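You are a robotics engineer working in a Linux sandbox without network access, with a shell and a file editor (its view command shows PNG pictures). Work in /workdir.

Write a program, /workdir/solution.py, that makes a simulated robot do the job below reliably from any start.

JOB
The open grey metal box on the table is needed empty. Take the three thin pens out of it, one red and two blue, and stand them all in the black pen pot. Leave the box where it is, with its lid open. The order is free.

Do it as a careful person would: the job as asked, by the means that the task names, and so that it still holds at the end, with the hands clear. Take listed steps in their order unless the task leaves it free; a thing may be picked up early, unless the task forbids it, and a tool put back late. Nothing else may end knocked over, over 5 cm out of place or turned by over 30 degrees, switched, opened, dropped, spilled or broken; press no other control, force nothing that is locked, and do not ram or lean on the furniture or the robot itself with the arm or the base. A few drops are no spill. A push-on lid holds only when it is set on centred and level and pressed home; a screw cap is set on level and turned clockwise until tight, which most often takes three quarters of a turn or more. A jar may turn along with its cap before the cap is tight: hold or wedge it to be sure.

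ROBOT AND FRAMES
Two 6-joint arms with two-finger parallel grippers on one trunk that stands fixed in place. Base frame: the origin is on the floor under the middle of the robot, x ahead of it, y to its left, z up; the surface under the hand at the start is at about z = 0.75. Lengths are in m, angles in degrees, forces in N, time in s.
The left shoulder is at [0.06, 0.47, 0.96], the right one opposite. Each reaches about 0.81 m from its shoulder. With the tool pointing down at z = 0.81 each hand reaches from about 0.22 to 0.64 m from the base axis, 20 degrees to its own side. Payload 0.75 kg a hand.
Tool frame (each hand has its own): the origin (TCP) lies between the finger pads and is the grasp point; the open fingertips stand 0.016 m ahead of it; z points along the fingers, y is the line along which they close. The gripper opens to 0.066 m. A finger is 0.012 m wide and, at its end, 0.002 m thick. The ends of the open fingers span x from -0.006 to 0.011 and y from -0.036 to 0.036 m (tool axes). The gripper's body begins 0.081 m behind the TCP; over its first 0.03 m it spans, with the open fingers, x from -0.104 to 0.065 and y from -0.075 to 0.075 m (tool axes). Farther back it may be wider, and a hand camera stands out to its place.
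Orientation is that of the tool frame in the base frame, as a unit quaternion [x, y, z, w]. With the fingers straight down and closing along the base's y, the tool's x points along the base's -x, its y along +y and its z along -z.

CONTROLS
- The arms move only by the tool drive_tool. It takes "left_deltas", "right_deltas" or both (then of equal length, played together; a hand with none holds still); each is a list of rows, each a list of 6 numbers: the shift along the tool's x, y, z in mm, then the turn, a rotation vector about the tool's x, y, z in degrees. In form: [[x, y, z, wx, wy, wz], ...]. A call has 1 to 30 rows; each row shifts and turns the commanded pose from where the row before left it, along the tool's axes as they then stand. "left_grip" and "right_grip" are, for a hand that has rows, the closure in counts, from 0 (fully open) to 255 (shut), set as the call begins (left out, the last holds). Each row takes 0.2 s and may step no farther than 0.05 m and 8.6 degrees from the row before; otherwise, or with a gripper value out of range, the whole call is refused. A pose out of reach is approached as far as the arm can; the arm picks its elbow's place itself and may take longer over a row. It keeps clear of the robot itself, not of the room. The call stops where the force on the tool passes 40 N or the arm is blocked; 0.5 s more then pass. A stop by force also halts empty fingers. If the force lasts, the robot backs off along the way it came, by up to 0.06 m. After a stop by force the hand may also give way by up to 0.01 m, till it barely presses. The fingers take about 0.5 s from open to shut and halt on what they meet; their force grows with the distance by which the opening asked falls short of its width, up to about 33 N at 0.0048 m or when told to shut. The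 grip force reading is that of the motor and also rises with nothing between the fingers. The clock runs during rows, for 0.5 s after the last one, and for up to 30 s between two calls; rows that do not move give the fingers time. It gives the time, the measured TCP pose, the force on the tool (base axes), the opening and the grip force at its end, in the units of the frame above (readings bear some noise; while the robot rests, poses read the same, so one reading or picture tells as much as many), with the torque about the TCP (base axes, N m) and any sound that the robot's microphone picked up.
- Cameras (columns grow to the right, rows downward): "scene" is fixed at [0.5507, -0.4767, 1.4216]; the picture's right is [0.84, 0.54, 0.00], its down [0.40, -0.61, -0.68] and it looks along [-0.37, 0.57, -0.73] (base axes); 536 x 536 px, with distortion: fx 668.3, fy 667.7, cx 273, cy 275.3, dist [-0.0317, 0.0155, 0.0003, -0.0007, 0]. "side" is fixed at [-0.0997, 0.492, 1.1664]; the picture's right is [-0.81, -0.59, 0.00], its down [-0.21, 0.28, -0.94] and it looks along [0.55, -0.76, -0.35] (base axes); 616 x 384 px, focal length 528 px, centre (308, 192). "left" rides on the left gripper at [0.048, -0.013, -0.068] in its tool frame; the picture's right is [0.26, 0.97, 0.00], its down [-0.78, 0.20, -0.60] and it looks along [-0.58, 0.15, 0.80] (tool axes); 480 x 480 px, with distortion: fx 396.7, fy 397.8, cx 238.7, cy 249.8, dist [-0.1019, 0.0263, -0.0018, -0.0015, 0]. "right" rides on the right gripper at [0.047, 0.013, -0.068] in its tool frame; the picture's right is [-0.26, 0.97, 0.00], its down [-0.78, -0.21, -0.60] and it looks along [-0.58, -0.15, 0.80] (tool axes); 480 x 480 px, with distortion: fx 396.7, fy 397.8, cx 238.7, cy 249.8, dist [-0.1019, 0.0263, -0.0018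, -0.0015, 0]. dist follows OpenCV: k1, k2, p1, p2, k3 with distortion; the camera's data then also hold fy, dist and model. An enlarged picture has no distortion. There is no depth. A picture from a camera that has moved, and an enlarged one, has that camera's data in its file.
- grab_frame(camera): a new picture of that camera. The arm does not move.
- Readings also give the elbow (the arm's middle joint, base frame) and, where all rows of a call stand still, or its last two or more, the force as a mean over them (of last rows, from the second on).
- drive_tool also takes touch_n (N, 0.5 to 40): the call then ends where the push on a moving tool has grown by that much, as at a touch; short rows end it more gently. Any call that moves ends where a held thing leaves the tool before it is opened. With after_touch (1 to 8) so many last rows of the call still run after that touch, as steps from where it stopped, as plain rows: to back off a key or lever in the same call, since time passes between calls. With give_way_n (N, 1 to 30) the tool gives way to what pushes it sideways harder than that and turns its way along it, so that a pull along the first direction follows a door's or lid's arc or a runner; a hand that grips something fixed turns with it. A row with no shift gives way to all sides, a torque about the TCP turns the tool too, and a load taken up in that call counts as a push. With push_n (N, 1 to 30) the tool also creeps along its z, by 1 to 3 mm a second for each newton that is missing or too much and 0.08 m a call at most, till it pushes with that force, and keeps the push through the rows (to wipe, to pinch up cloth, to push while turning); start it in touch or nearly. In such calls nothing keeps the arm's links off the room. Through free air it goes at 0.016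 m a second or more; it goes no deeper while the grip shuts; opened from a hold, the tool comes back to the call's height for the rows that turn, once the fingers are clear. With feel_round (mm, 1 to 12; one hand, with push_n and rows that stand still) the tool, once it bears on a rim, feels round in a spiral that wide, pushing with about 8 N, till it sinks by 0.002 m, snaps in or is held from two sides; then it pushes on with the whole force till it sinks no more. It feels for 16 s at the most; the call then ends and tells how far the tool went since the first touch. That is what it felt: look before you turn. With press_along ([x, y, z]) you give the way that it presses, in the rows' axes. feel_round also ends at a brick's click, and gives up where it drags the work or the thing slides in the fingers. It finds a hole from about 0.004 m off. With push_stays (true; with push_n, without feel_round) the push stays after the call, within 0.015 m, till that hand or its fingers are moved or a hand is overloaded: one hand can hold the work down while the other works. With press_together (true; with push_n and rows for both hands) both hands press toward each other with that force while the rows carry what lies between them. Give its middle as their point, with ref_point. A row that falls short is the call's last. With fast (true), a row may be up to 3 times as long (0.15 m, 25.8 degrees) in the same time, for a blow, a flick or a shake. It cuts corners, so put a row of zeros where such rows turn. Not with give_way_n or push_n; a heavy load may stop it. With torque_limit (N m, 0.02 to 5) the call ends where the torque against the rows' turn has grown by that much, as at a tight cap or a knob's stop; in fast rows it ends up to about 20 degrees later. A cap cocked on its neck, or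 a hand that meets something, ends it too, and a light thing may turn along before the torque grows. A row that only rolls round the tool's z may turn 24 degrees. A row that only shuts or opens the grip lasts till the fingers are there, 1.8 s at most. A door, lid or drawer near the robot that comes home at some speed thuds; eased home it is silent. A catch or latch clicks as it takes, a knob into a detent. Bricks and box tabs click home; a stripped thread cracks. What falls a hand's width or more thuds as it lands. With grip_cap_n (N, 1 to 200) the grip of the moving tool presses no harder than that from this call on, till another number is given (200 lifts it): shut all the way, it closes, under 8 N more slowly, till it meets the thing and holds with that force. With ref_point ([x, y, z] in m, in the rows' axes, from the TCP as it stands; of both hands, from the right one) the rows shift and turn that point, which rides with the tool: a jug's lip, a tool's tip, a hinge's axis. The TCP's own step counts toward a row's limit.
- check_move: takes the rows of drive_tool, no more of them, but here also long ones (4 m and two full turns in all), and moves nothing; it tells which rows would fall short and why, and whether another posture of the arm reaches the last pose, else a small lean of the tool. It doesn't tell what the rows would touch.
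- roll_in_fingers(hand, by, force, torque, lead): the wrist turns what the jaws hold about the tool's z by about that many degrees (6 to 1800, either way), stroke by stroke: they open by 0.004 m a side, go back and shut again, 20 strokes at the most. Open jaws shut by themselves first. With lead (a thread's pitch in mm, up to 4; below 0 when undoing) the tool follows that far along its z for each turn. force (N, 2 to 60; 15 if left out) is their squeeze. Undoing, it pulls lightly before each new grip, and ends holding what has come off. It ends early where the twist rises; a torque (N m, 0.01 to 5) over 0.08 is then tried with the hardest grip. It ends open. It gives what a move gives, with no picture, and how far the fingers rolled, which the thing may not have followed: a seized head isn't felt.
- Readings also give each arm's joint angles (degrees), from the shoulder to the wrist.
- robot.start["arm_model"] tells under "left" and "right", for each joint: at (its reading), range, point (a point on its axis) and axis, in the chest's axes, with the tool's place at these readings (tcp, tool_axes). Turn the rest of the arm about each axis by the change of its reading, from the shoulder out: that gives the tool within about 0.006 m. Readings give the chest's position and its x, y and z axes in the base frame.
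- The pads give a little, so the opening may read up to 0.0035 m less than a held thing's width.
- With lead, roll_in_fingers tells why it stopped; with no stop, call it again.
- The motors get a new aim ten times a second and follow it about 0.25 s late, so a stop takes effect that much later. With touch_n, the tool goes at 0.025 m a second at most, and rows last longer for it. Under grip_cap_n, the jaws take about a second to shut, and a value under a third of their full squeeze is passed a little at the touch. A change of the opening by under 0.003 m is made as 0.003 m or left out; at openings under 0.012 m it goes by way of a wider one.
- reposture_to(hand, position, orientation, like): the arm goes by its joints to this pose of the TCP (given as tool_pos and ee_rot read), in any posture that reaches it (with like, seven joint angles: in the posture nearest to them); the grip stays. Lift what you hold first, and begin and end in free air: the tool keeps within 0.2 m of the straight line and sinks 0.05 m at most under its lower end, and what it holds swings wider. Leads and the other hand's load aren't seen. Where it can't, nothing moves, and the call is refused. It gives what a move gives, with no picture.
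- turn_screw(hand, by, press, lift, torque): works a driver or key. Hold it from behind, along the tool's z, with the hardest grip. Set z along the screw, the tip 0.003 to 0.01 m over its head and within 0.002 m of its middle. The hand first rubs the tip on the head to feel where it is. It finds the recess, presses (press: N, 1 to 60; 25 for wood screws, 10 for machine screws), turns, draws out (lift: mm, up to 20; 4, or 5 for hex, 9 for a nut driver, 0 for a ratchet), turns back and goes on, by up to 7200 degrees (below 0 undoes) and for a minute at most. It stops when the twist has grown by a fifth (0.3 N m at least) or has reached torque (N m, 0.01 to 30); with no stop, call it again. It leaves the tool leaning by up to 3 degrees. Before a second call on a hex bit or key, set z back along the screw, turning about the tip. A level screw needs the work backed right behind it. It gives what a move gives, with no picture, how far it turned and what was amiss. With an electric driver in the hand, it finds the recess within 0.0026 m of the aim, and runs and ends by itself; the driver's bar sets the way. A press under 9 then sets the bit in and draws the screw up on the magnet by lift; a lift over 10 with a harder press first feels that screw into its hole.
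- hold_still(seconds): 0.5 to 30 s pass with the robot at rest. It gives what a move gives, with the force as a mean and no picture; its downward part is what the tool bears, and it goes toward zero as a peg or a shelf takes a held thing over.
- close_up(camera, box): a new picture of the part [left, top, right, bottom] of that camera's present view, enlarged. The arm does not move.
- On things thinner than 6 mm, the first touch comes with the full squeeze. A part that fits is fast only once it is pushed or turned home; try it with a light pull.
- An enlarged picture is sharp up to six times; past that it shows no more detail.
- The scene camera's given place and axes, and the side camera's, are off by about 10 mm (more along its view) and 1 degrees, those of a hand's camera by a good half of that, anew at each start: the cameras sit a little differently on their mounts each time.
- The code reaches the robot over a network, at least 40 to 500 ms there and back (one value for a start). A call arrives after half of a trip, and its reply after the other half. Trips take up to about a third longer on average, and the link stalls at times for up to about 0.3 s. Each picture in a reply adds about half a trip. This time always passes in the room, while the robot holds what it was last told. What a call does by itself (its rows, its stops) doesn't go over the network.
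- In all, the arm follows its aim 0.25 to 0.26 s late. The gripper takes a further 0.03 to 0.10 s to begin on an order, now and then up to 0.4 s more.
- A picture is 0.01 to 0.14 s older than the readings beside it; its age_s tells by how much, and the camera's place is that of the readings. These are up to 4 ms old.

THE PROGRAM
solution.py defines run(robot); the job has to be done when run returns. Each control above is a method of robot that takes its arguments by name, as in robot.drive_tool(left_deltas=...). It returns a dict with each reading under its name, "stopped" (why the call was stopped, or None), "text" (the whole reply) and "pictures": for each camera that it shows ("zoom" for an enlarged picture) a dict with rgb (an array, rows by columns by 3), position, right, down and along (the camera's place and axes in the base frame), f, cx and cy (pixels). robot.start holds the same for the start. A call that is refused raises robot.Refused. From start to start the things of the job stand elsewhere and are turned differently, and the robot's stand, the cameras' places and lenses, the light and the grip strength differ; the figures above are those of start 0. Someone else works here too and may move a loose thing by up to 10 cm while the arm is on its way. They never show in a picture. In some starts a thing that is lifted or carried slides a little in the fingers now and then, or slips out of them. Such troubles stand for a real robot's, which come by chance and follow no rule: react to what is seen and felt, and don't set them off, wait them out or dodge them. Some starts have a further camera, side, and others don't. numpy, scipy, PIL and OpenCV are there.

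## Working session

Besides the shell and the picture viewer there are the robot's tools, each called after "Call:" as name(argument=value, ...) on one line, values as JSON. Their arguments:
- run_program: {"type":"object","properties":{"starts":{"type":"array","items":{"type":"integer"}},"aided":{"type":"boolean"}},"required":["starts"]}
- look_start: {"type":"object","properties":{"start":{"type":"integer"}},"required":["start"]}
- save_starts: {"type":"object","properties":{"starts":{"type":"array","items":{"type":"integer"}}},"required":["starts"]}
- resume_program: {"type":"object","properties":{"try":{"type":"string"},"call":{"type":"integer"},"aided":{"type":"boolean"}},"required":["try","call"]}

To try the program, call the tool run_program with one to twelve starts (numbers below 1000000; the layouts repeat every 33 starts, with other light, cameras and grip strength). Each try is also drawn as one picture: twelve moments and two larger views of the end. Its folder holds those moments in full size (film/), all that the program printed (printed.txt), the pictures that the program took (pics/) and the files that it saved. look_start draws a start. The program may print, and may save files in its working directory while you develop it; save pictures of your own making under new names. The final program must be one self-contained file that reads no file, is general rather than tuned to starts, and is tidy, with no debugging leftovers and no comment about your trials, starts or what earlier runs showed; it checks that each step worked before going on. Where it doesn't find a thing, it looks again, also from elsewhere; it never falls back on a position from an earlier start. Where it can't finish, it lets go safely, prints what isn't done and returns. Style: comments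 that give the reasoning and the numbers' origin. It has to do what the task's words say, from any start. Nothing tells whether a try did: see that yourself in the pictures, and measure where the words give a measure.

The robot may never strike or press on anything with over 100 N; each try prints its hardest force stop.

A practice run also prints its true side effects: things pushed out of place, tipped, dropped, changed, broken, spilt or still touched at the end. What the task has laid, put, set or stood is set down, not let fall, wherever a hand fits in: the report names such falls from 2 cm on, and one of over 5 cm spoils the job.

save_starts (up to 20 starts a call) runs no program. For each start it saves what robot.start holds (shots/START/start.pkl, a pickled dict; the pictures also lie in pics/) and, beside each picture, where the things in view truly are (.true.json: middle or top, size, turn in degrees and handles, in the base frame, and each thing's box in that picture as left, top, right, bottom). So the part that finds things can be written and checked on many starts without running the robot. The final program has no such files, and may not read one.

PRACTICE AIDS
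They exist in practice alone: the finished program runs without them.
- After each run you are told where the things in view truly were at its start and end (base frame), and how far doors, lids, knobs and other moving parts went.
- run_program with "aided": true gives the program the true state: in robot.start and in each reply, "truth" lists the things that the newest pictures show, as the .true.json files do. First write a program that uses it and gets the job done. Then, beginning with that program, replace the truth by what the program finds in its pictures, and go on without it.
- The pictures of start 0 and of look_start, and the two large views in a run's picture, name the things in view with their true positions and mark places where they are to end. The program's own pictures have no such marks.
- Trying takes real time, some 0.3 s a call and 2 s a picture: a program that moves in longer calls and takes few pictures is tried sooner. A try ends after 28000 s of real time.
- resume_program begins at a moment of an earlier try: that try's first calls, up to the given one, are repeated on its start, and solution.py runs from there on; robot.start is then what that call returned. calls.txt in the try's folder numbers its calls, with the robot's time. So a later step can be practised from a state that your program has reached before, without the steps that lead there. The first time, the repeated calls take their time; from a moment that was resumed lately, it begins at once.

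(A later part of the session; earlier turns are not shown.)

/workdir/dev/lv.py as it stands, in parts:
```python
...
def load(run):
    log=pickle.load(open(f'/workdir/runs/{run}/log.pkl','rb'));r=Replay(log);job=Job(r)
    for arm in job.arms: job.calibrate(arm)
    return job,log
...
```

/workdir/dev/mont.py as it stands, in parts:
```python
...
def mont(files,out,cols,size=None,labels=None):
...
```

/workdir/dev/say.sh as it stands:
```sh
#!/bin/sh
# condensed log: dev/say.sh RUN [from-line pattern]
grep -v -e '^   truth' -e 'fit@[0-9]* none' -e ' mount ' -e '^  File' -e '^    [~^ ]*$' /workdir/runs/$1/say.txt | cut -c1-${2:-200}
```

```bash
cd /workdir; cat dev/src/b_vision.py
```

```text
# ---------------------------------------------------------------------------- seeing

class Belief:
    """Joint Gaussian estimate of the poses of things and of the errors of cameras."""

    def __init__(self):
        self.slots, self.mean, self.cov = {}, np.zeros(0), np.zeros((0, 0))

    def __contains__(self, name):
        return name in self.slots

    def __getitem__(self, name):
        return self.mean[self.slots[name]]

    def start(self, name, mean, sigma):
        """Set a pose anew, independent of all others."""
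        if name not in self:
            self.slots[name] = len(self.mean) + np.arange(6)
            self.mean, self.cov = np.pad(self.mean, (0, 6)), np.pad(self.cov, (0, 6))
        self.fade(name, 0.0, sigma)
        self.mean[self.slots[name]] = mean

    def fade(self, name, keep, sigma):
        """Keep only a share of what is known of an error whose whole spread is sigma."""
        slot = self.slots[name]
        self.mean[slot] *= keep
        self.cov[slot] *= keep
        self.cov[:, slot] *= keep
        self.cov[slot, slot] += (1 - keep ** 2) * np.square(sigma)

    def loosen(self, name, sigma):
        """Allow for a shift since the last look."""
        self.cov[self.slots[name], self.slots[name]] += np.square(sigma)

    def pair(self, camera, thing):
        index = np.r_[self.slots[camera], self.slots[thing]]
        return index, self.mean[index], self.cov[np.ix_(index, index)]

    def absorb(self, camera, thing, match):
        """Take over a fit of one camera and one thing; all else follows by correlation."""
        index, mean, cov = self.pair(camera, thing)
        gain = np.linalg.solve(cov, self.cov[index]).T
        self.mean = self.mean + gain @ (match.mean - mean)
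        self.cov = self.cov + gain @ (match.cov - cov) @ gain.T


# Each kind of edge: the channel it shows in, whether it is a line rather than a step down,
# and the response that counts as a clear one (a few times that of grain and wood).
EDGES = {
    'dark step': ('dark', False, 0.05),
    'dark line': ('dark', True, 0.03),
    'light line': ('light', True, 0.012),
    'grey step': ('grey', False, 0.04),
    'red step': ('red', False, 0.04),
    'blue step': ('blue', False, 0.04),
    'red gap': ('not red', True, 0.03),
    'blue gap': ('not blue', True, 0.03),
}


class View:
    """An undistorted picture. Its camera's error turns about the pivot."""

    def __init__(self, picture, camera, eye, axes, pivot):
        self.camera, self.eye, self.axes, self.pivot = camera, eye, axes, pivot
        self.lens = np.array([[picture['f'], 0, picture['cx']],
                              [0, picture.get('fy', picture['f']), picture['cy']], [0, 0, 1]])
        rgb = np.asarray(picture['rgb'], np.float32)
        self.rgb = cv2.undistort(rgb, self.lens, np.array(picture.get('dist', np.zeros(5)), float))
        self.open = np.pad(np.ones(np.array(rgb.shape[:2]) - 8, np.uint8), 4)
        self.cache = {}
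        red, green, blue = self.rgb.transpose(2, 0, 1)
        # Ratios do not change with light and shade; the added counts quieten dark grain.
        self.channels = {
            'dark': -np.log(self.rgb.mean(2) + 10),
            'light': np.log(blue + 10),  # the wood is dark in blue, the box's rim is not
            'grey': np.log((blue + 10) / (red + 10)),
            'red': (red - green) / (red + green + 20),
            'blue': (blue - red) / (blue + red + 20),
        }
        for colour in PENS:
            self.channels['not ' + colour] = -self.channels[colour]

    def within(self, base):
        """The same view, with its camera's place given in another frame."""
        view, back = copy.copy(self), np.linalg.inv(base)
        view.eye, view.pivot = carried(back, np.array([self.eye, self.pivot]))
        view.axes = back[:3, :3] @ self.axes
        return view

    def true_pose(self, error):
        rotation = axes_of(error)
        return self.pivot + error[..., :3] + rotation @ (self.eye - self.pivot), rotation @ self.axes

    def pixels(self, state, points):
        """Project a thing's points. A state is the camera's error, then the thing's pose."""
        eye, axes = self.true_pose(state[..., :6])
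        lens = axes @ self.lens.T
        seen = points @ (axes_of(state[..., 6:]).swapaxes(-1, -2) @ lens) \
            + (state[..., 6:9] - eye)[..., None, :] @ lens
        return seen[..., :2] / np.maximum(seen[..., 2:], 1e-3)

    def cover(self, pixels):
        """Leave out the part of the picture within (and 5 px round) these pixels."""
        hull = cv2.convexHull(np.clip(pixels, -3000, 3000).astype(np.int32))
        cv2.fillConvexPoly(self.open, hull, 0)
        cv2.polylines(self.open, [hull], True, 0, 11)

    def slopes(self, kind, blur):
        """Derivatives of an edge's channel, scaled so that 1 is a clear edge."""
        if (kind, blur) not in self.cache:
            channel, is_line, clear = EDGES[kind]
            dy, dx = np.gradient(cv2.GaussianBlur(self.channels[channel], (0, 0), blur) / clear)
            (dxy, dxx), dyy = np.gradient(dx), np.gradient(dy, axis=0)
            self.cache[kind, blur] = np.array([dxx, dxy, dyy]) * blur ** 2 if is_line else np.array([dx, dy]) * blur
        return self.cache[kind, blur]

    def nearby(self, kind, blur, reach):
        """The clearest edge within reach of each second pixel, for 16 headings."""
        if (kind, blur, 0) not in self.cache:
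            layers = (support(response(self.slopes(kind, blur), np.cos(angle), np.sin(angle))) * self.open
                      for angle in np.arange(16, dtype=np.float32) * np.float32(np.pi / 8))
            self.cache[kind, blur, 0] = [cv2.dilate(layer, np.ones((2, 2)))[::2, ::2].copy() for layer in layers]
        size = 2 * round(reach / 2) + 1
        return np.array([cv2.dilate(layer, np.ones((size, size))) for layer in self.cache[kind, blur, 0]])


def lookup(image, pixels, order=0):
    return map_coordinates(image, [pixels[..., 1], pixels[..., 0]], order=order)


def response(slopes, nx, ny):
    """How strongly an edge with this normal shows, less what shows across it."""
    if len(slopes) == 2:
        dx, dy = slopes
        return -(nx * dx + ny * dy) - abs(nx * dy - ny * dx)
    dxx, dxy, dyy = slopes
    bend = nx * nx * dxx + 2 * nx * ny * dxy + ny * ny * dyy
    return -bend - abs(dxx + dyy - bend)


def support(strength):
    return np.tanh(np.maximum(strength, 0))


class Outline:
    """Sample points on a thing's edges, in its own frame, as they show from an eye."""

    def __init__(self, eye, detail=0.001):
        self.eye, self.detail, self.kinds = eye, detail, np.zeros(0, str)
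        self.points, self.along = np.zeros((0, 3)), np.zeros((0, 3))

    def add(self, kind, points, along, outward):
        # Directions are stored so that the outside lies to their right in the picture.
        side = np.sign((np.cross(points - self.eye, along) * outward).sum(-1, keepdims=True) + 1e-12)
        self.points = np.r_[self.points, points]
        self.along = np.r_[self.along, side * along]
        self.kinds = np.r_[self.kinds, [kind] * len(points)]

    def line(self, kind, start, end, count, outward):
        self.add(kind, np.linspace(start, end, count), unit(end - start), outward)

    def without(self, hidden):
        self.points, self.along, self.kinds = self.points[~hidden], self.along[~hidden], self.kinds[~hidden]
        return self


# The share tells how much of what should show was found; the score also grows with its amount.
Match = namedtuple('Match', 'score share mean cov')


class Matcher:
    """Lays a thing's outline on a view, starting from a Gaussian guess of the state.

    States are handled as draws: departures from the guess in units of its spread.
    """

    def __init__(self, view, shape, mean, cov):
        self.view, self.shape, self.mean, self.root = view, shape, mean, np.linalg.cholesky(cov)
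        self.trace(np.zeros(12))
        pixel = np.linalg.norm(self.outline.eye) / view.lens[0, 0]
        self.blur = float(np.clip(round(2 * self.outline.detail / pixel) / 2, 1, 4))

    def best(self, samples):
        """Score random states on widened edges, then draw the best ones onto the edges."""
        draws = [np.zeros(12)]
        if len(self.outline.points):
            draws += list(self.search(samples)[:20:4])
        return max(map(self.refine, draws), key=lambda match: match.score)

    def trace(self, draw):
        state = self.mean + self.root @ draw
        self.outline = self.shape(to_local(state[6:], self.view.true_pose(state[:6])[0]), state[6:])

    def pixels(self, draws, ahead=0.0):
        return self.view.pixels(self.mean + draws @ self.root.T,
                                self.outline.points + ahead * self.outline.along)

    def place(self, draws):
        at = self.pixels(draws)
        step = self.pixels(draws, 1e-4) - at
        return at, unit(np.stack([-step[..., 1], step[..., 0]], -1) + 1e-12)

    def motion(self, draw):
        return (self.pixels(draw + 1e-3 * np.eye(12)) - self.pixels(draw)) / 1e-3

    def score(self, found, at, draws):
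        # Neighbouring points are far from independent, so each counts for half only.
        return 0.5 * ((found - 0.3) * lookup(self.view.open, at)).sum(-1) - 0.5 * (draws ** 2).sum(-1)

    def search(self, samples):
        kinds, blur = self.outline.kinds, self.blur
        # Only those directions of the state are searched that shift the outline visibly.
        motion = self.motion(np.zeros(12)).reshape(12, -1)
        variance, directions = np.linalg.eigh(motion @ motion.T / len(kinds))
        spread = np.sqrt(np.maximum(variance, 1e-9))
        random, draws = np.random.default_rng(0), np.zeros((1, 12))
        for count, scatter, width in ((samples, np.inf, 4.0), (2000, 4, 2.4), (1000, 2, 1.2)):
            size = np.minimum(1.4, scatter * blur / spread) * (spread > blur)
            draws = np.resize(draws[:40], (count, 12)) + (random.normal(size=(count, 12)) * size) @ directions.T
            at, normal = self.place(draws)
            heading = np.round(np.arctan2(normal[..., 1], normal[..., 0]) * 8 / np.pi) % 16
            found = np.zeros(heading.shape)
            for kind in set(kinds):
                chosen = kinds == kind
                found[:, chosen] = map_coordinates(
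                    self.view.nearby(kind, blur, width * blur),
                    [heading[:, chosen], at[:, chosen, 1] / 2, at[:, chosen, 0] / 2], order=0)
            draws = draws[np.argsort(-self.score(found, at, draws))]
        return draws

    def measure(self, draw, reach):
        """For each point: its pixel and normal, how far off its edge lies, and how clear that is."""
        at, normal = self.place(draw)
        offsets = np.linspace(-reach, reach, 25)
        probes = at[:, None] + offsets[:, None] * normal[:, None]
        strength = np.zeros(probes.shape[:2])
        for kind in set(self.outline.kinds):
            chosen = self.outline.kinds == kind
            slopes = [lookup(layer, probes[chosen], 1) for layer in self.view.slopes(kind, self.blur)]
            strength[chosen] = response(slopes, normal[chosen, :1], normal[chosen, 1:])
        peaks = (strength > np.roll(strength, 1, 1)) & (strength >= np.roll(strength, -1, 1))
        peaks[:, [0, -1]] = False
        merit = peaks * lookup(self.view.open, probes) * support(strength / 2) * np.exp(-(offsets / reach) ** 2)
        best = merit.argmax(1)
        return at, normal, offsets[best], support(strength[np.arange(len(at)), best]) * merit.any(1)

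    def refine(self, draw):
        self.trace(draw)
        for reach in np.array([5, 4, 3, 2, 1.5]) * self.blur:
            _, normal, offset, found = self.measure(draw, reach)
            jacobian = (self.motion(draw) * normal).sum(-1).T
            step = np.zeros(12)
            for _ in range(4):  # Cauchy weights keep stray edges from pulling the fit
                weight = found ** 2 / (self.blur ** 2 + 3 * (offset - jacobian @ step) ** 2)
                information = jacobian.T @ (weight[:, None] * jacobian) + np.eye(12)
                step = np.linalg.solve(information, jacobian.T @ (weight * offset) - draw)
            draw = draw + step
        at, _, _, found = self.measure(draw, 1.2 * self.blur)
        return Match(self.score(found, at, draw), found.sum() / max(lookup(self.view.open, at).sum(), 1),
                     self.mean + self.root @ draw, self.root @ np.linalg.solve(information, self.root.T))


def behind_box(points, eye):
    """Which points the box hides from the eye, both given in the box's frame."""
    steps = np.arange(0.008, 0.25, 0.003)
    rays = points[:, None] + unit(eye - points)[:, None] * steps[:, None]
    return ((box_distance(rays) < 0.0005) & (steps < np.linalg.norm(eye - points, axis=1)[:, None])).any(1)


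def finger_edges(gap, side):
    """A finger's two tip corners and the directions in which its edges run back (tool axes)."""
    return (np.array([0.0096, side * (gap / 2 + 0.0002), 0.0170]), np.array([0.187, side * 0.478, -1]),
            np.array([-0.0005, side * (gap / 2 - 0.0001), 0.0161]), np.array([-0.369, side * 0.104, -1]))


def finger_outline(eye, gap):
    outline = Outline(eye)
    for side in (1, -1):
        front, front_edge, back, back_edge = finger_edges(gap, side)
        outline.line('dark step', front + 0.002 * front_edge, front + 0.03 * front_edge, 14, X + side * Y)
        outline.line('dark step', back + 0.002 * back_edge, back + 0.04 * back_edge, 14, -X - side * Y)
        outline.line('dark step', 0.85 * front + 0.15 * back, 0.15 * front + 0.85 * back, 10, Z)
    return outline


def box_outline(eye):
    outline = Outline(eye)
    for out, run in ((X, Y), (-X, Y), (Y, X), (-Y, X)):
        far, half = abs(out[:2]) @ BOX_HALF, run * (run[:2] @ BOX_HALF - 0.014)  # corners are round
        count = round(np.linalg.norm(half) / 0.005)
        outside = eye @ out > far
        edges = [('light line', far - 0.0025, BOX_RIM), ('grey step', far - 0.0013, 0.005 if outside else BOX_RIM)]
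        if not outside:
            edges.append(('light line', far - 0.008, 0.0078))  # the glint where floor meets wall
        for kind, offset, height in edges:
            middle = out * offset + Z * height
            outline.line(kind, middle - half, middle + half, count, out - Z * outside)
    for out in (Y, -Y):
        foot = HINGE + out * BOX_HALF[1]
        ends = 0.014 * LID_UP, (LID_LENGTH - 0.014) * LID_UP
        outline.line('light line', *(foot - 0.002 * out + end for end in ends), 10, out)
        foot = foot - 0.0015 * out + LID_BACK * (LID_DEPTH - 0.005) * (eye @ out > BOX_HALF[1])
        outline.line('grey step', *(foot + end for end in ends), 10, out)
    return outline.without(behind_box(outline.points, eye))


def pot_outline(eye):
    outline = Outline(eye, detail=0.002)  # blurs the mesh, and makes a line of the rim's band
    out = turn(Z, np.arange(48) * 2 * np.pi / 48) @ X
    along = np.cross(Z, out)
    outline.add('dark line', out * (POT_RADIUS - 0.0008) + Z * (POT_RIM - 0.0043), along, out)
    # The foot is a solid band: its outline runs below on the near side and above on the far one.
    height = np.where(out @ eye < POT_RADIUS, 0.0096, 0.001)
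    outline.add('dark step', out * POT_RADIUS + Z * height[:, None], along, out)
    for side in (1, -1):
        out = turn(Z, side * np.arccos(min(POT_RADIUS / np.hypot(*eye[:2]), 1))) @ unit(eye * [1, 1, 0])
        flank = out * (POT_RADIUS - 0.0008)
        outline.line('dark step', flank + 0.02 * Z, flank + 0.08 * Z, int(10 * unit(eye) @ unit(eye * [1, 1, 0])) + 1, out)
    return outline


def pen_outline(eye, colour):
    outline = Outline(eye)
    facing = unit(eye * [0, 1, 1])
    across = np.cross(X, facing)
    for out in (across, -across):
        edge = out * PEN_RADIUS * 0.97
        outline.line(colour + ' step', edge + X * (BARREL_START + 0.008), edge + X * (BARREL_END - 0.003), 16, out)
        outline.line('dark step', edge + X * (BARREL_END + 0.005), edge + X * (GRIP_END - 0.005), 7, out)
    # Only the marks across the pen tell how far along it lies, so they get many points.
    angle = np.linspace(-0.5, 0.5, 7)[:, None]
    arc = PEN_RADIUS * (facing * np.cos(angle) + across * np.sin(angle))
    for kind, place in ((colour + ' step', BARREL_END), (colour + ' gap', RING), ('dark step', GRIP_END)):
        outline.add(kind, arc + X * place, np.cross(X, unit(arc)), X)
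    return outline
```

```bash
cd /workdir; dev/say.sh 012_start4 230 | awk '/\[6[0-9] /{p=1} p' | sed -n 1,75p
```

```text
   go@106 right n32 p [378.   39.7 889.8] err [ 2.6 -1.2 -0.9] dq [-0.2 -0.   0.3 -0.3 -0.5 -0.1] q [60 38 69 -9 49 68] lead [ 0.3  0.4 -0.3  0.3 -0.4  0.1] F [-8.6, -17.6, 0.7] gap 0.0316
   fit@107 right light line sc 20.4 sh 0.89 chi 0.6 cam [ 0.5 -0.9  0.7 -1.3  0.2 -1.5] obj [449.9   8.8 750.2  -0.1  -0.1   0.5]
   fit@107 right dark step sc 18.6 sh 0.90 chi 0.6 cam [ 0.2 -0.6  0.5 -1.3  0.1 -1.4] obj [451.5  82.1 759.1   0.    0.2  -0.7]
   go@108 right n5 p [398.   61.5 826.1] err [ 0.4  0.1 -0.6] dq [ 0.2  0.1 -0.1 -1.   0.   0.8] q [59 49 62 -8 44 66] lead [-0.2  0.2 -0.2  1.  -0.4 -0.8] F [-11.9, -18.8, 3.1] gap 0.0316
   fit@109 right light line sc 15.3 sh 0.86 chi 0.5 cam [ 0.  -0.3 -0.1 -1.3  0.3 -1.4] obj [450.1   8.6 750.2  -0.1  -0.1   0.5]
   fit@109 right dark step sc 21.0 sh 0.93 chi 0.5 cam [-0.  -0.2 -0.2 -1.3  0.2 -1.4] obj [452.2  82.  759.    0.    0.3  -0.9]
   go@110 right n3 p [411.3  75.3 791.6] err [0.5 2.1 2.5] dq [-0.   0.1 -0.6  0.5  0.3 -0.7] q [59 56 54 -6 44 64] lead [ 0.   0.1  0.5  0.5 -0.6 -0.1] F [-14.1, -21.6, 3.8] gap 0.0316
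   go@111 right n2 p [417.5  80.2 778.1] err [ 1.4  1.7 10.4] dq [ 0.1 -0.9 -0.1 -0.4  0.4  0.1] q [58 59 51 -7 44 65] lead [ 0.   0.1 -0.  -0.  -0.4  0.1] F [-13.5, -20.8, 10.5] gap 0.0316
   go@112 right n1 p [419.6  81.9 780.2] err [2.1 1.7 2.1] dq [-0.1  0.3 -0.9  0.1  0.4 -0.2] q [58 60 50 -7 45 64] lead [ 0.   0.1 -0.  -0.  -0.4  0.1] F [0.7, 1.4, 3.9] gap 0.0316
   LOWERED short 12.5
   gap@113 right 0 -> 0.0026
[113] TROUBLE there is no pen in the right hand
[113 t=243] recover 
   gap@114 right 0.032 -> 0.0325
   go@115 right n7 p [416.8  76.1 858. ] err [ -3.9  -5.7 -23.4] dq [-0.1  1.9 -0.   0.7  1.2 -0.5] q [58 54 45 -6 58 62] lead [ 0.2 -2.5  0.   0.4 -0.4 -0.3] F [1.9, 2.7, -8.7] gap 0.0325
[115 t=247] survey 
   go@117 right n33 p [ 265.5 -415.4 1117.4] err [-3.3  0.9  8.6] dq [-1.6 -1.9  0.   2.  -0.4 -1.4] q [  3 -34 111  12  92 -52] lead [ 1.6 -0.6 -0.  -1.   0.4  1.1] F [10.6, 2.3, 6.5] gap 0.0325
   gap@118 right 0.066 -> 0.0655
   fit@119 scene light line sc 35.2 sh 0.70 chi 0.7 cam [ -0.3  -3.8 -11.6   0.7   0.    1.2] obj [450.3   8.8 750.2  -0.1  -0.1   0.3]
   fit@119 scene light line sc 34.5 sh 0.69 chi 0.7 cam [ -0.4  -4.1 -11.7   0.7   0.    1.1] obj [450.7   8.8 750.3  -0.1  -0.1   0.1]
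   fit@119 scene dark step sc 28.4 sh 0.84 chi 0.4 cam [ -0.5  -3.6 -11.1   0.7  -0.    1.2] obj [ 353.  -259.4  749.8    0.1    0.1   -2.1]
   fit@119 scene dark step sc 6.7 sh 0.54 chi 0.1 cam [ -0.5  -3.6 -11.1   0.7  -0.    1.2] obj [409.3  90.9 759.   -0.    0.  180. ]
   fit@119 scene dark step sc 17.8 sh 0.83 chi 0.2 cam [ -0.5  -3.5 -11.1   0.7  -0.    1.2] obj [451.4  90.5 759.   -0.    0.   -0.6]
   PENS [('pen 0', 'blue', array([451.4,  90.5, 759. ,  -0. ,   0. ,  -0.6]))]
[119 t=258] pick 
   plan_pick right pen 0 False [ 21.1 -32.8  18. ] cost 3.25
   CHOSE right pen 0 blue [451.4  90.5 759.   -0.    0.   -0.6] [ 21.1 -32.8  18. ]
   gap@120 right 0.032 -> 0.0325
   go@122 right n34 p [368.4  47.8 889.7] err [-1.3 -1.7  1.7] dq [ 0.1 -0.6  0.8 -0.2 -0.3 -0. ] q [ 63  38  70 -15  48  75] lead [ 0.2  0.8 -0.8  0.2 -0.1  0.1] F [-7.8, -18.1, 1.3] gap 0.0325
   fit@123 right light line sc 20.4 sh 0.88 chi 0.6 cam [ 0.9  0.  -0.1 -1.2 -0.2 -1.6] obj [450.    8.8 750.3  -0.1  -0.1   0.4]
   fit@123 right dark step sc 21.4 sh 0.95 chi 0.7 cam [ 0.4  0.1 -0.2 -1.2 -0.3 -1.5] obj [453.1  89.8 759.    0.    0.2  -0.4]
   go@124 right n5 p [397.7  69.8 825.7] err [ 1.   1.4 -0.6] dq [ 0.1  0.5 -0.8 -0.6  0.5  0.3] q [ 61  50  61 -13  43  71] lead [-0.1  0.2  0.   0.6 -0.5 -0.3] F [-10.8, -18.7, 3.9] gap 0.0325
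   fit@125 right light line sc 15.5 sh 0.89 chi 0.4 cam [ 0.3  0.5 -0.7 -1.2 -0.2 -1.5] obj [450.    8.7 750.3  -0.1  -0.1   0.4]
   fit@125 right dark step sc 20.6 sh 0.92 chi 0.5 cam [ 0.3  0.6 -0.9 -1.2 -0.3 -1.5] obj [453.7  90.1 758.9  -0.    0.4  -0.4]
   go@126 right n3 p [415.5  80.3 790.3] err [3.  0.1 0.6] dq [-0.2  0.3 -0.7  0.   0.2 -0.1] q [ 60  57  53 -12  43  69] lead [ 0.1 -0.1  0.7  0.5 -0.8 -0.2] F [-13.5, -22.8, 4.3] gap 0.0325
   go@127 right n2 p [420.2  88.2 778.8] err [ 1.3  2.9 10.2] dq [ 0.1 -0.7 -0.3 -0.1  0.3  0.2] q [ 60  60  49 -12  43  69] lead [ 0.1  0.  -0.   0.5 -0.5 -0.2] F [-12.0, -21.9, 9.3] gap 0.0328
   go@128 right n1 p [421.   89.6 781.2] err [0.8 1.4 2.4] dq [-0.   0.  -0.4  0.   0.1 -0.1] q [ 60  60  49 -12  43  69] lead [ 0.1  0.  -0.   0.5 -0.5 -0.2] F [-12.4, -23.5, 4.4] gap 0.0325
   LOWERED short 12.6
   gap@129 right 0 -> 0.0026
[129] TROUBLE there is no pen in the right hand
[129 t=280] recover 
   gap@130 right 0.032 -> 0.0325
   go@131 right n7 p [419.3  86.  858.2] err [ -2.3  -4.4 -24.4] dq [-0.   2.   0.2 -0.   0.4  0. ] q [ 60  55  44 -10  56  66] lead [ 0.1 -2.5 -0.2  0.6 -0.1 -0.2] F [0.9, 1.2, -8.0] gap 0.0325
[131 t=284] survey 
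   go@133 right n30 p [ 265.  -416.6 1116.4] err [-3.8 -0.3  7.6] dq [-1.5 -2.2  0.3  1.5 -0.5 -1.3] q [  3 -35 112  12  92 -52] lead [ 1.3 -0.4 -0.3 -1.   0.5  1.2] F [10.9, 3.0, 5.7] gap 0.0325
   gap@134 right 0.066 -> 0.0655
   fit@135 scene light line sc 33.4 sh 0.68 chi 0.6 cam [ -0.4  -3.7 -11.7   0.7   0.    1.2] obj [450.3   8.8 750.3  -0.1  -0.1   0.3]
   fit@135 scene light line sc 32.4 sh 0.67 chi 0.6 cam [ -0.5  -3.9 -11.7   0.7   0.    1.2] obj [450.6   8.7 750.4  -0.2  -0.1   0.2]
   fit@135 scene dark step sc 28.9 sh 0.85 chi 0.4 cam [ -0.6  -3.5 -11.3   0.7  -0.    1.2] obj [ 353.  -259.5  749.7    0.1    0.1   -2. ]
   fit@135 scene dark step sc 5.9 sh 0.50 chi 0.1 cam [ -0.6  -3.5 -11.3   0.7  -0.    1.2] obj [410.1  99.1 759.   -0.    0.  178.8]
   fit@135 scene dark step sc 17.2 sh 0.81 chi 0.1 cam [ -0.6  -3.4 -11.3   0.7  -0.    1.2] obj [452.1  97.9 759.    0.    0.   -1.7]
   PENS [('pen 0', 'blue', array([452.1,  97.9, 759. ,   0. ,   0. ,  -1.7]))]
[135 t=294] pick 
   plan_pick left pen 0 True [ 23.2 -33.1  17.9] cost 2.61
   plan_pick right pen 0 True [ 15.6 -37.7  22.5] cost 3.00
   CHOSE left pen 0 blue [452.1  97.9 759.    0.    0.   -1.7] [ 23.2 -33.1  17.9]
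   gap@136 left 0.032 -> 0.0319
   go@138 left n43 p [365.2  58.1 886.2] err [ 1.  -1.3 -0.2] dq [-0.   0.  -0.   0.2 -0.4 -0.2] q [-64  38  71  30  77 -67] lead [-0.3  0.9  0.5  0.3 -0.1 -0.3] F [2.4, -3.8, 6.4] gap 0.0319
   fit@139 left light line sc 20.6 sh 0.85 chi 1.1 cam [-3.7 -3.8  0.9 -2.1 -0.3  0.6] obj [451.    9.5 750.3  -0.1  -0.1   0.1]
   fit@139 left dark step sc 22.0 sh 0.96 chi 0.7 cam [-4.4 -3.4  0.4 -2.1 -0.5  0.6] obj [454.8  97.8 759.    0.    0.1  -1.7]
   go@140 left n5 p [398.9  80.8 823.8] err [-0.7 -0.8 -1.2] dq [-0.2  0.2 -0.1  0.1  0.   0.1] q [-60  44  73  32  70 -66] lead [ 0.2  0.7  0.6  0.4 -0.5 -0.1] F [-2.5, 2.3, 4.8] gap 0.0319
   fit@141 left light line sc 14.9 sh 0.81 chi 0.5 cam [-4.6 -3.3  0.2 -2.  -0.6  0.5] obj [451.3   9.7 750.3  -0.1  -0.1   0.2]
   fit@141 left dark step sc 22.4 sh 0.97 chi 0.3 cam [-4.6 -3.2  0.  -2.  -0.7  0.5] obj [455.   97.8 759.    0.    0.2  -2. ]
   go@142 left n3 p [417.5  91.4 789.8] err [ 0.6 -1.6  1.2] dq [ 0.  -0.3  0.2 -0.  -0.6  0.3] q [-57  47  74  33  65 -66] lead [ 0.1  1.   0.4  0.4  0.1 -0.6] F [2.2, -6.3, 5.0] gap 0.0319
   go@143 left n2 p [424.4  93.  777. ] err [ 0.3 -4.8  9.1] dq [-0.3 -0.6 -0.8 -0.1  0.9  0.5] q [-57  49  73  33  64 -67] lead [ 0.1  1.  -0.8  0.4 -0.  -0.3] F [-15.1, 17.9, 12.8] gap 0.031
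   go@144 left n1 p [425.3  91.9 777.1] err [ 0.9 -1.1  0.1] dq [ 0.   0.2 -0.4  0.   0.  -0.1] q [-57  49  73  33  64 -67] lead [ 0.1  1.  -0.8  0.4 -0.  -0.3] F [-4.1, 5.9, 3.3] gap 0.0319
   LOWERED short 9.2
   gap@145 left 0 -> 0.0081
   go@146 left n5 p [423.4  95.3 850.7] err [-0.7 -2.5 -2.2] dq [-0.2  0.4 -0.4  0.  -0.1 -0. ] q [-57  42  72  31  71 -61] lead [ 0.4 -1.8 -0.4 -0.   0.1  0. ] F [-2.5, 3.1, -9.1] gap 0.0081
[146 t=323] put_away 
   fit@147 left dark step sc 14.6 sh 0.98 chi 2.0 cam [ 0.  -0.1  0.2 -0.  -0.  -0. ] obj [-3.   0.5 -5.4 -0.   1.6  1.2]
   plan_stand [121.6   0.1   2.9 -12.7  -7. ] cost 114.51
[147 t=323] lay_down 
   go@148 left n18 p [ 324.7 -103.3  855.7] err [ 0.6 -0.2  1.8] dq [-0.1 -0.1 -0.2  0.6  0.2 -0.2] q [-67  47  59   6  49 -15] lead [-0.2  1.  -0.6 -0.2 -0.2 -0.1] F [-7.7, 18.5, 2.8] gap 0.0078
   go@149 left n5 p [325.7 -99.1 789.2] err [-1.9  1.6 -4.7] dq [-0.2  0.2  0.4  0.4 -0.1 -0.4] q [-66  53  60   6  44 -15] lead [ 0.3  0.8  0.3 -0.4 -0.2  0.5] F [-2.0, 3.2, 3.8] gap 0.0078
```

```bash
cd /workdir; ls runs/012_start4 | head -80 | tr '\n' ' '; cat dev/mont.py
```

```text
calls.txt film film.png log.pkl pics printed.txt say.txt solution.py v002.jpg v004.jpg v006.jpg v008.jpg v015.jpg v021.jpg v023.jpg v029.jpg v031.jpg v032.jpg v033.jpg v034.jpg v045.jpg v048.jpg v050.jpg v056.jpg v058.jpg v059.jpg v060.jpg v061.jpg v072.jpg v075.jpg v077.jpg v087.jpg v091.jpg v093.jpg v103.jpg v107.jpg v109.jpg v119.jpg v123.jpg v125.jpg v135.jpg v139.jpg v141.jpg v147.jpg v160.jpg v164.jpg v166.jpg v172.jpg v175.jpg v176.jpg v177.jpg v188.jpg v191.jpg v192.jpg v193.jpg v194.jpg import sys,cv2,numpy as np
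def mont(files,out,cols,size=None,labels=None):
    ims=[]
    for i,f in enumerate(files):
        im=cv2.imread(f) if isinstance(f,str) else f.copy()
        if size: 
            s=min(size[0]/im.shape[1],size[1]/im.shape[0]); im=cv2.resize(im,None,fx=s,fy=s,interpolation=cv2.INTER_AREA)
            c=np.zeros((size[1],size[0],3),np.uint8); c[:im.shape[0],:im.shape[1]]=im; im=c
        if labels: cv2.putText(im,str(labels[i]),(4,16),0,0.55,(0,255,255),2)
        ims.append(im)
    while len(ims)%cols: ims.append(np.zeros_like(ims[0]))
    cv2.imwrite(out,np.vstack([np.hstack(ims[i:i+cols]) for i in range(0,len(ims),cols)]))
if __name__=='__main__':
    out=sys.argv[1]; cols=int(sys.argv[2]); sz=int(sys.argv[3]); fs=sys.argv[4:]
    mont(fs,out,cols,(sz,sz),[f.split('/')[-1][:-4] if 'shots' not in f else f.split('/')[1] for f in fs])
```

```bash
cd /workdir; for r in runs/011_* runs/012_*; do echo == $r; grep -v '^   truth' $r/say.txt | awk '/CHOSE/{c=$2" "$5" "substr($0,index($0,"] [")+2)} /LOWERED/{l=$3} /gap@.* 0 ->/{g=$NF; printf "%s %s short %s gap %s\n", $1, c, l, g; w=1} w&&/put_away/{w=2} w==2&&/fit@/{print "       hold", substr($0,index($0,"sc "),16), substr($0,index($0,"obj")); w=0}'; done
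```

```text
== runs/011_start1
gap@19  short  gap 0.0088
== runs/011_start2
gap@19  short  gap 0.0108
== runs/011_start3
gap@19  short  gap 0.0096
gap@44  short  gap 0.0108
gap@70  short  gap 0.0111
== runs/011_start4
gap@19  short  gap 0.0113
== runs/012_start0
gap@27 right blue [ 11.6 -45.   -0.4] short 5.7 gap 0.0106
       hold sc 7.5 sh 0.94 c obj [-1.3  0.4 -0.9  0.   0.7 -0.4]
gap@58 left red [ 10.  -47.6  -4.6] short 7.6 gap 0.0114
       hold sc 20.0 sh 0.97  obj [-4.4  1.1 -3.  -0.   1.2 -0.4]
gap@86 left blue [  6.9 -47.1  -2.4] short 4.6 gap 0.011
       hold sc 19.0 sh 0.95  obj [ 6.5  1.5 -1.6  0.  -1.1 -0.2]
== runs/012_start1
gap@27 right blue [  9.  -45.4   6.1] short 8.3 gap 0.0088
       hold sc 11.4 sh 0.90  obj [-4.   0.8 -2.4  0.   1.3 -2.7]
gap@58 left red [ 14.8 -40.   -1.5] short 4.5 gap 0.0112
       hold sc 19.0 sh 0.94  obj [-1.1  1.  -1.4 -0.  -0.1 -1.1]
gap@85 left blue [ 12.3 -40.8  -3.2] short 6.3 gap 0.0112
       hold sc 18.5 sh 0.92  obj [-0.4  1.3 -2.4 -0.   0.5 -0.4]
== runs/012_start4
gap@27 right blue [ 11.8 -42.6   0.6] short 5.2 gap 0.0107
       hold sc 3.7 sh 0.91 c obj [-3.   0.5 -1.1  0.  -1.4 -0.4]
gap@54 right red [ 10.  -43.4   6.2] short 6.1 gap 0.0104
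       hold sc 3.2 sh 0.98 c obj [ 0.4  0.7 -1.1 -0.  -2.1 -0.3]
gap@81 right blue [  8.9 -42.2  16.3] short 13.0 gap 0.0026
gap@97 right blue [ 15.4 -37.5  17.6] short 11.1 gap 0.0026
gap@113 right blue [ 17.  -35.6  18. ] short 12.5 gap 0.0026
gap@129 right blue [ 21.1 -32.8  18. ] short 12.6 gap 0.0026
gap@145 left blue [ 23.2 -33.1  17.9] short 9.2 gap 0.0081
       hold sc 14.6 sh 0.98  obj [-3.   0.5 -5.4 -0.   1.6  1.2]
gap@170 right blue [ 33.4 -48.5   1. ] short 3.1 gap 0.009
       hold    fit@172 none     fit@172 none 1.4 0.77
== runs/012_start6
gap@27 right blue [ 15.6 -36.5  10.5] short 6.7 gap 0.0087
       hold sc 6.7 sh 0.75 c obj [-4.1 -0.1 -1.4  0.   0.1 -0.6]
gap@54 right red [ 19.2 -34.4  17.4] short 10.7 gap 0.0084
       hold sc 7.8 sh 0.87 c obj [-7.7 -0.4 -2.  -0.   0.2 -1.7]
gap@80 left blue [ -0.3 -38.5  -8.8] short 9.6 gap 0.0115
gap@97 left blue [17.7 14.  -0.5] short 7.1 gap 0.0093
       hold sc 11.4 sh 0.96  obj [-3.7 -0.  -2.8 -0.  -7.4 -0.4]
gap@120 right blue [ 34.6 -45.6  -1.1] short 7.2 gap 0.0118
gap@135 right blue [ 27.2 -50.   -7.9] short 8.4 gap 0.0084
       hold sc 4.7 sh 0.98 c obj [-6.4  0.3 -3.1 -0.  -3.3  0.8]
```

```bash
cd /workdir; dev/say.sh 012_start6 220 | awk '/\[4[0-9] /{p=1} p' | sed -n 1,45p; ls runs/012_start6/*.jpg | tr '\n' ' ' | sed 's/runs.012_start6.//g'
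```

```text
[45 t=86] pick 
   plan_pick right pen 0 False [ 19.2 -34.4  17.4] cost 2.48
   CHOSE right pen 0 red [499.2  52.4 759.1  -0.   -0.   -0.2] [ 19.2 -34.4  17.4]
   gap@46 right 0.032 -> 0.0319
   go@47 right n24 p [421.1  11.7 888.8] err [ 0.3  0.1 -1. ] dq [ 0.1  0.   0.2 -0.7 -0.4  0.6] q [55 38 70 -9 48 63] lead [-0.   0.7 -0.6  0.2 -0.3 -0.3] F [-9.9, -17.2, 1.6] gap 0.0319
   fit@48 right light line sc 21.9 sh 0.86 chi 0.9 cam [ 1.   3.8  2.  -1.  -1.7  0.8] obj [497.7  49.1 750.1  -0.1  -0.   -0.1]
   fit@48 right red step sc 19.0 sh 0.87 chi 0.7 cam [ 1.   4.1  2.1 -1.  -1.7  0.9] obj [498.5  50.7 758.9   0.    0.2  -0.4]
   go@49 right n5 p [441.5  27.4 824.3] err [-0.9  1.6 -0.3] dq [ 0.2  0.2 -0.2 -0.  -0.  -0.1] q [54 48 63 -6 44 62] lead [-0.2  0.5 -0.4  0.  -0.3 -0.1] F [-13.1, -17.6, 3.0] gap 0.0319
   fit@50 right light line sc 13.6 sh 0.92 chi 0.3 cam [ 0.8  4.   2.  -1.  -1.7  1. ] obj [498.2  49.5 750.2  -0.1  -0.   -0.2]
   fit@50 right red step sc 22.2 sh 0.98 chi 0.6 cam [ 0.8  3.9  2.1 -1.  -1.7  1. ] obj [499.2  51.2 758.7  -0.    0.3  -0.7]
   go@51 right n3 p [457.   37.8 787.2] err [-0.1 -0.6  0.6] dq [-0.  -0.2  0.3 -0.1 -0.1 -0.1] q [53 56 55 -6 44 62] lead [-0.2  0.7 -0.6  0.1  0.1 -0. ] F [-13.7, -17.1, 3.7] gap 0.0319
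   go@52 right n2 p [464.8  46.5 776.1] err [ 1.8  3.  10.7] dq [ 0.  -0.7 -0.6  0.2  0.6  0.1] q [53 60 50 -6 45 62] lead [-0.2  0.7 -0.6  0.   0.1 -0. ] F [-16.3, -20.3, 11.0] gap 0.0319
   go@53 right n1 p [466.6  46.2 776.1] err [ 1.8 -0.3  0. ] dq [-0.1  0.3 -0.5 -0.1  0.3 -0.1] q [53 60 50 -6 45 61] lead [-0.2  0.7 -0.6  0.   0.1 -0. ] F [-4.9, -5.7, 4.9] gap 0.0319
   LOWERED short 10.7
   gap@54 right 0 -> 0.0084
   go@55 right n5 p [463.7  41.2 840. ] err [  0.7  -2.3 -10.4] dq [-0.2  1.  -0.1 -0.  -0.   0. ] q [53 54 48 -5 54 60] lead [-0.1 -2.2 -0.5  0.1  0.  -0.1] F [-1.1, 0.3, -8.8] gap 0.0084
[55 t=107] put_away 
   fit@56 right red step sc 7.8 sh 0.87 chi 1.4 cam [ 0.   0.   0.1  0.  -0.   0. ] obj [-7.7 -0.4 -2.  -0.   0.2 -1.7]
   plan_stand [191.2   8.2   6.2 -20.6  -9.9] cost 1.75
[56 t=107] stand 
   go@58 right n43 p [ 459.9 -226.7 1002.4] err [ 0.4  0.6 -0.2] dq [-0.1  0.  -0.2  0.4 -0.4 -0.1] q [ 44   1 123 -90  32 -79] lead [-0.1  0.7 -0.4 -0.4  0.1 -0. ] F [-9.8, -6.1, 0.1] gap 0.0084
   fit@59 right red step sc 9.0 sh 0.88 chi 0.1 cam [-0.  0.  0.  0. -0. -0.] obj [ 0.1 -0.  -0.2  0.  -0.   0.2]
   fit@60 scene dark step sc 36.8 sh 0.97 chi 0.6 cam [ -1.9  -5.6 -10.6   1.1   0.3   0.4] obj [ 472.3 -231.4  750.     0.     0.     1.6]
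   fit@60 scene red step sc 19.5 sh 0.91 chi 1.4 cam [ -1.8  -6.8 -10.5   1.1   0.3   0.4] obj [ 0.   4.8 -8.  -1.5  0.3  0.4]
   fit@62 left dark step sc 38.6 sh 0.98 chi 0.3 cam [ 0.2 -0.3  4.5 -2.4 -1.2 -1.9] obj [ 472.3 -232.7  750.     0.     0.     1.7]
   fit@62 left red step sc 15.5 sh 0.77 chi 0.7 cam [ 0.5 -0.7  4.3 -2.4 -1.2 -2. ] obj [ 0.1  7.7 -4.8 -1.5  0.2  0.6]
   WATCHED pen [ 472.4 -220.7  967.7] pot [ 472.2 -233.4]
   plan_stand [176.2   6.3   0.4 -22.    1. ] cost 1.52
   go@63 right n6 p [ 456.8 -239.8 1009. ] err [ 1.  -0.4  1. ] dq [-0.2 -0.1 -0.2  0.2 -0.2 -0.2] q [ 48   3 120 -84  46 -69] lead [ 0.2  0.8 -0.4 -0.2  0.3  0.2] F [-7.0, -10.4, -0.6] gap 0.0084
   go@64 right n5 p [ 452.5 -236.8  943.2] err [1.6 2.1 2.4] dq [-0.  -0.  -0.6  0.3 -0.2 -0.2] q [ 49  11 125 -96  47 -51] lead [ 0.2  0.8  0.  -0.4  0.3  0.2] F [3.0, -0.3, 5.8] gap 0.0084
   STOPPED stopped in row 3 (right hand): the held thing left the tool; the commanded pose is now the measured one
   go@65 right n2 p [ 450.7 -235.9  923. ] err [1.3 2.6 2.4] dq [ 0.  -0.1 -0.6  0.5 -0.3 -0.3] q [ 50  14 125 -99  47 -45] lead [0. 0. 0. 0. 0. 0.] F [-0.6, -1.4, 0.6] gap 0.0
[65] TROUBLE the right arm was stopped: stopped in row 3 (right hand): the held thing left the tool; the commanded pose is now the measured one
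[65 t=125] recover 
   gap@66 right 0.032 -> 0.0319
   go@67 right n7 p [ 448.8 -235.8 1030.1] err [-1.9  0.1  7.1] dq [ 0.2 -1.1  0.1 -0.  -0.1  0.1] q [ 50   0 119 -81  47 -72] lead [-0.2 -1.1 -0.5  0.   0.3 -0.1] F [0.8, 0.9, -9.8] gap 0.0319
[67 t=129] survey 
   go@68 right n26 p [ 270.1 -405.6 1159.3] err [-3.3 -0.7  3.2] dq [-0.6 -1.1  0.3  0.6 -0.2 -0.6] q [  8 -35 104  10  93 -28] lead [ 0.5  0.  -0.3 -0.6  0.5  0.5] F [9.0, 5.2, 8.1] gap 0.0319
   gap@69 right 0.066 -> 0.066
   fit@70 scene light line sc 47.9 sh 0.72 chi 0.7 cam [-2.3 -8.2 -9.8  1.2  0.3  0.4] obj [498.7  49.  750.2  -0.1  -0.   -0.3]
   fit@70 scene light line sc 48.4 sh 0.73 chi 0.5 cam [-2.  -8.1 -9.7  1.2  0.3  0.4] obj [498.9  49.2 750.2  -0.1  -0.   -0.3]
   fit@70 scene dark step sc 36.2 sh 0.96 chi 0.4 cam [ -2.5  -7.8 -10.1   1.1   0.3   0.4] obj [ 471.9 -233.5  750.     0.1    0.     1.8]
   fit@70 scene dark step sc 22.0 sh 0.96 chi 0.1 cam [ -2.5  -7.8 -10.2   1.1   0.3   0.4] obj [499.2 100.  759.1  -0.   -0.   -0.1]
   fit@70 scene dark step sc 10.1 sh 0.65 chi 0.0 cam [ -2.5  -7.8 -10.1   1.1   0.3   0.4] obj [457.  100.2 759.   -0.    0.  179.7]
   PENS [('pen 0', 'blue', array([499.2, 100. , 759.1,  -0. ,  -0. ,  -0.1]))]
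v002.jpg v004.jpg v006.jpg v008.jpg v015.jpg v021.jpg v023.jpg v029.jpg v031.jpg v032.jpg v033.jpg v034.jpg v045.jpg v048.jpg v050.jpg v056.jpg v059.jpg v060.jpg v061.jpg v062.jpg v070.jpg v074.jpg v076.jpg v087.jpg v091.jpg v093.jpg v099.jpg v111.jpg v114.jpg v116.jpg v126.jpg v129.jpg v131.jpg v137.jpg v139.jpg v140.jpg v141.jpg v152.jpg v155.jpg v156.jpg v157.jpg v158.jpg v159.jpg v160.jpg v161.jpg v162.jpg v163.jpg v164.jpg v165.jpg v166.jpg v167.jpg v168.jpg v169.jpg v170.jpg v171.jpg v172.jpg v173.jpg v174.jpg v175.jpg v176.jpg v177.jpg v178.jpg 
```

```bash
cd /workdir; cat > dev/c1.py <<'E'
import sys,pickle,cv2,numpy as np
sys.path.insert(0,'/workdir/dev')
from mont import mont
ims=[];lab=[]
for a in sys.argv[2:]:
    run,idx=a.split(':')
    log=pickle.load(open(f'/workdir/runs/{run}/log.pkl','rb'))
    for i in idx.split(','):
        p=list(log[int(i)][2]['pictures'].values())[0]
        im=np.clip(np.asarray(p['rgb'])[...,::-1]*1.5,0,255).astype(np.uint8)
        ims.append(im);lab.append(f'{run[-7:]}:{i}')
mont(ims,'/tmp/m.png',int(sys.argv[1]),(480,480),lab)
E
python dev/c1.py 3 012_start6:50,56,59,76,116 012_start0:29
```

```text
(no output)
```

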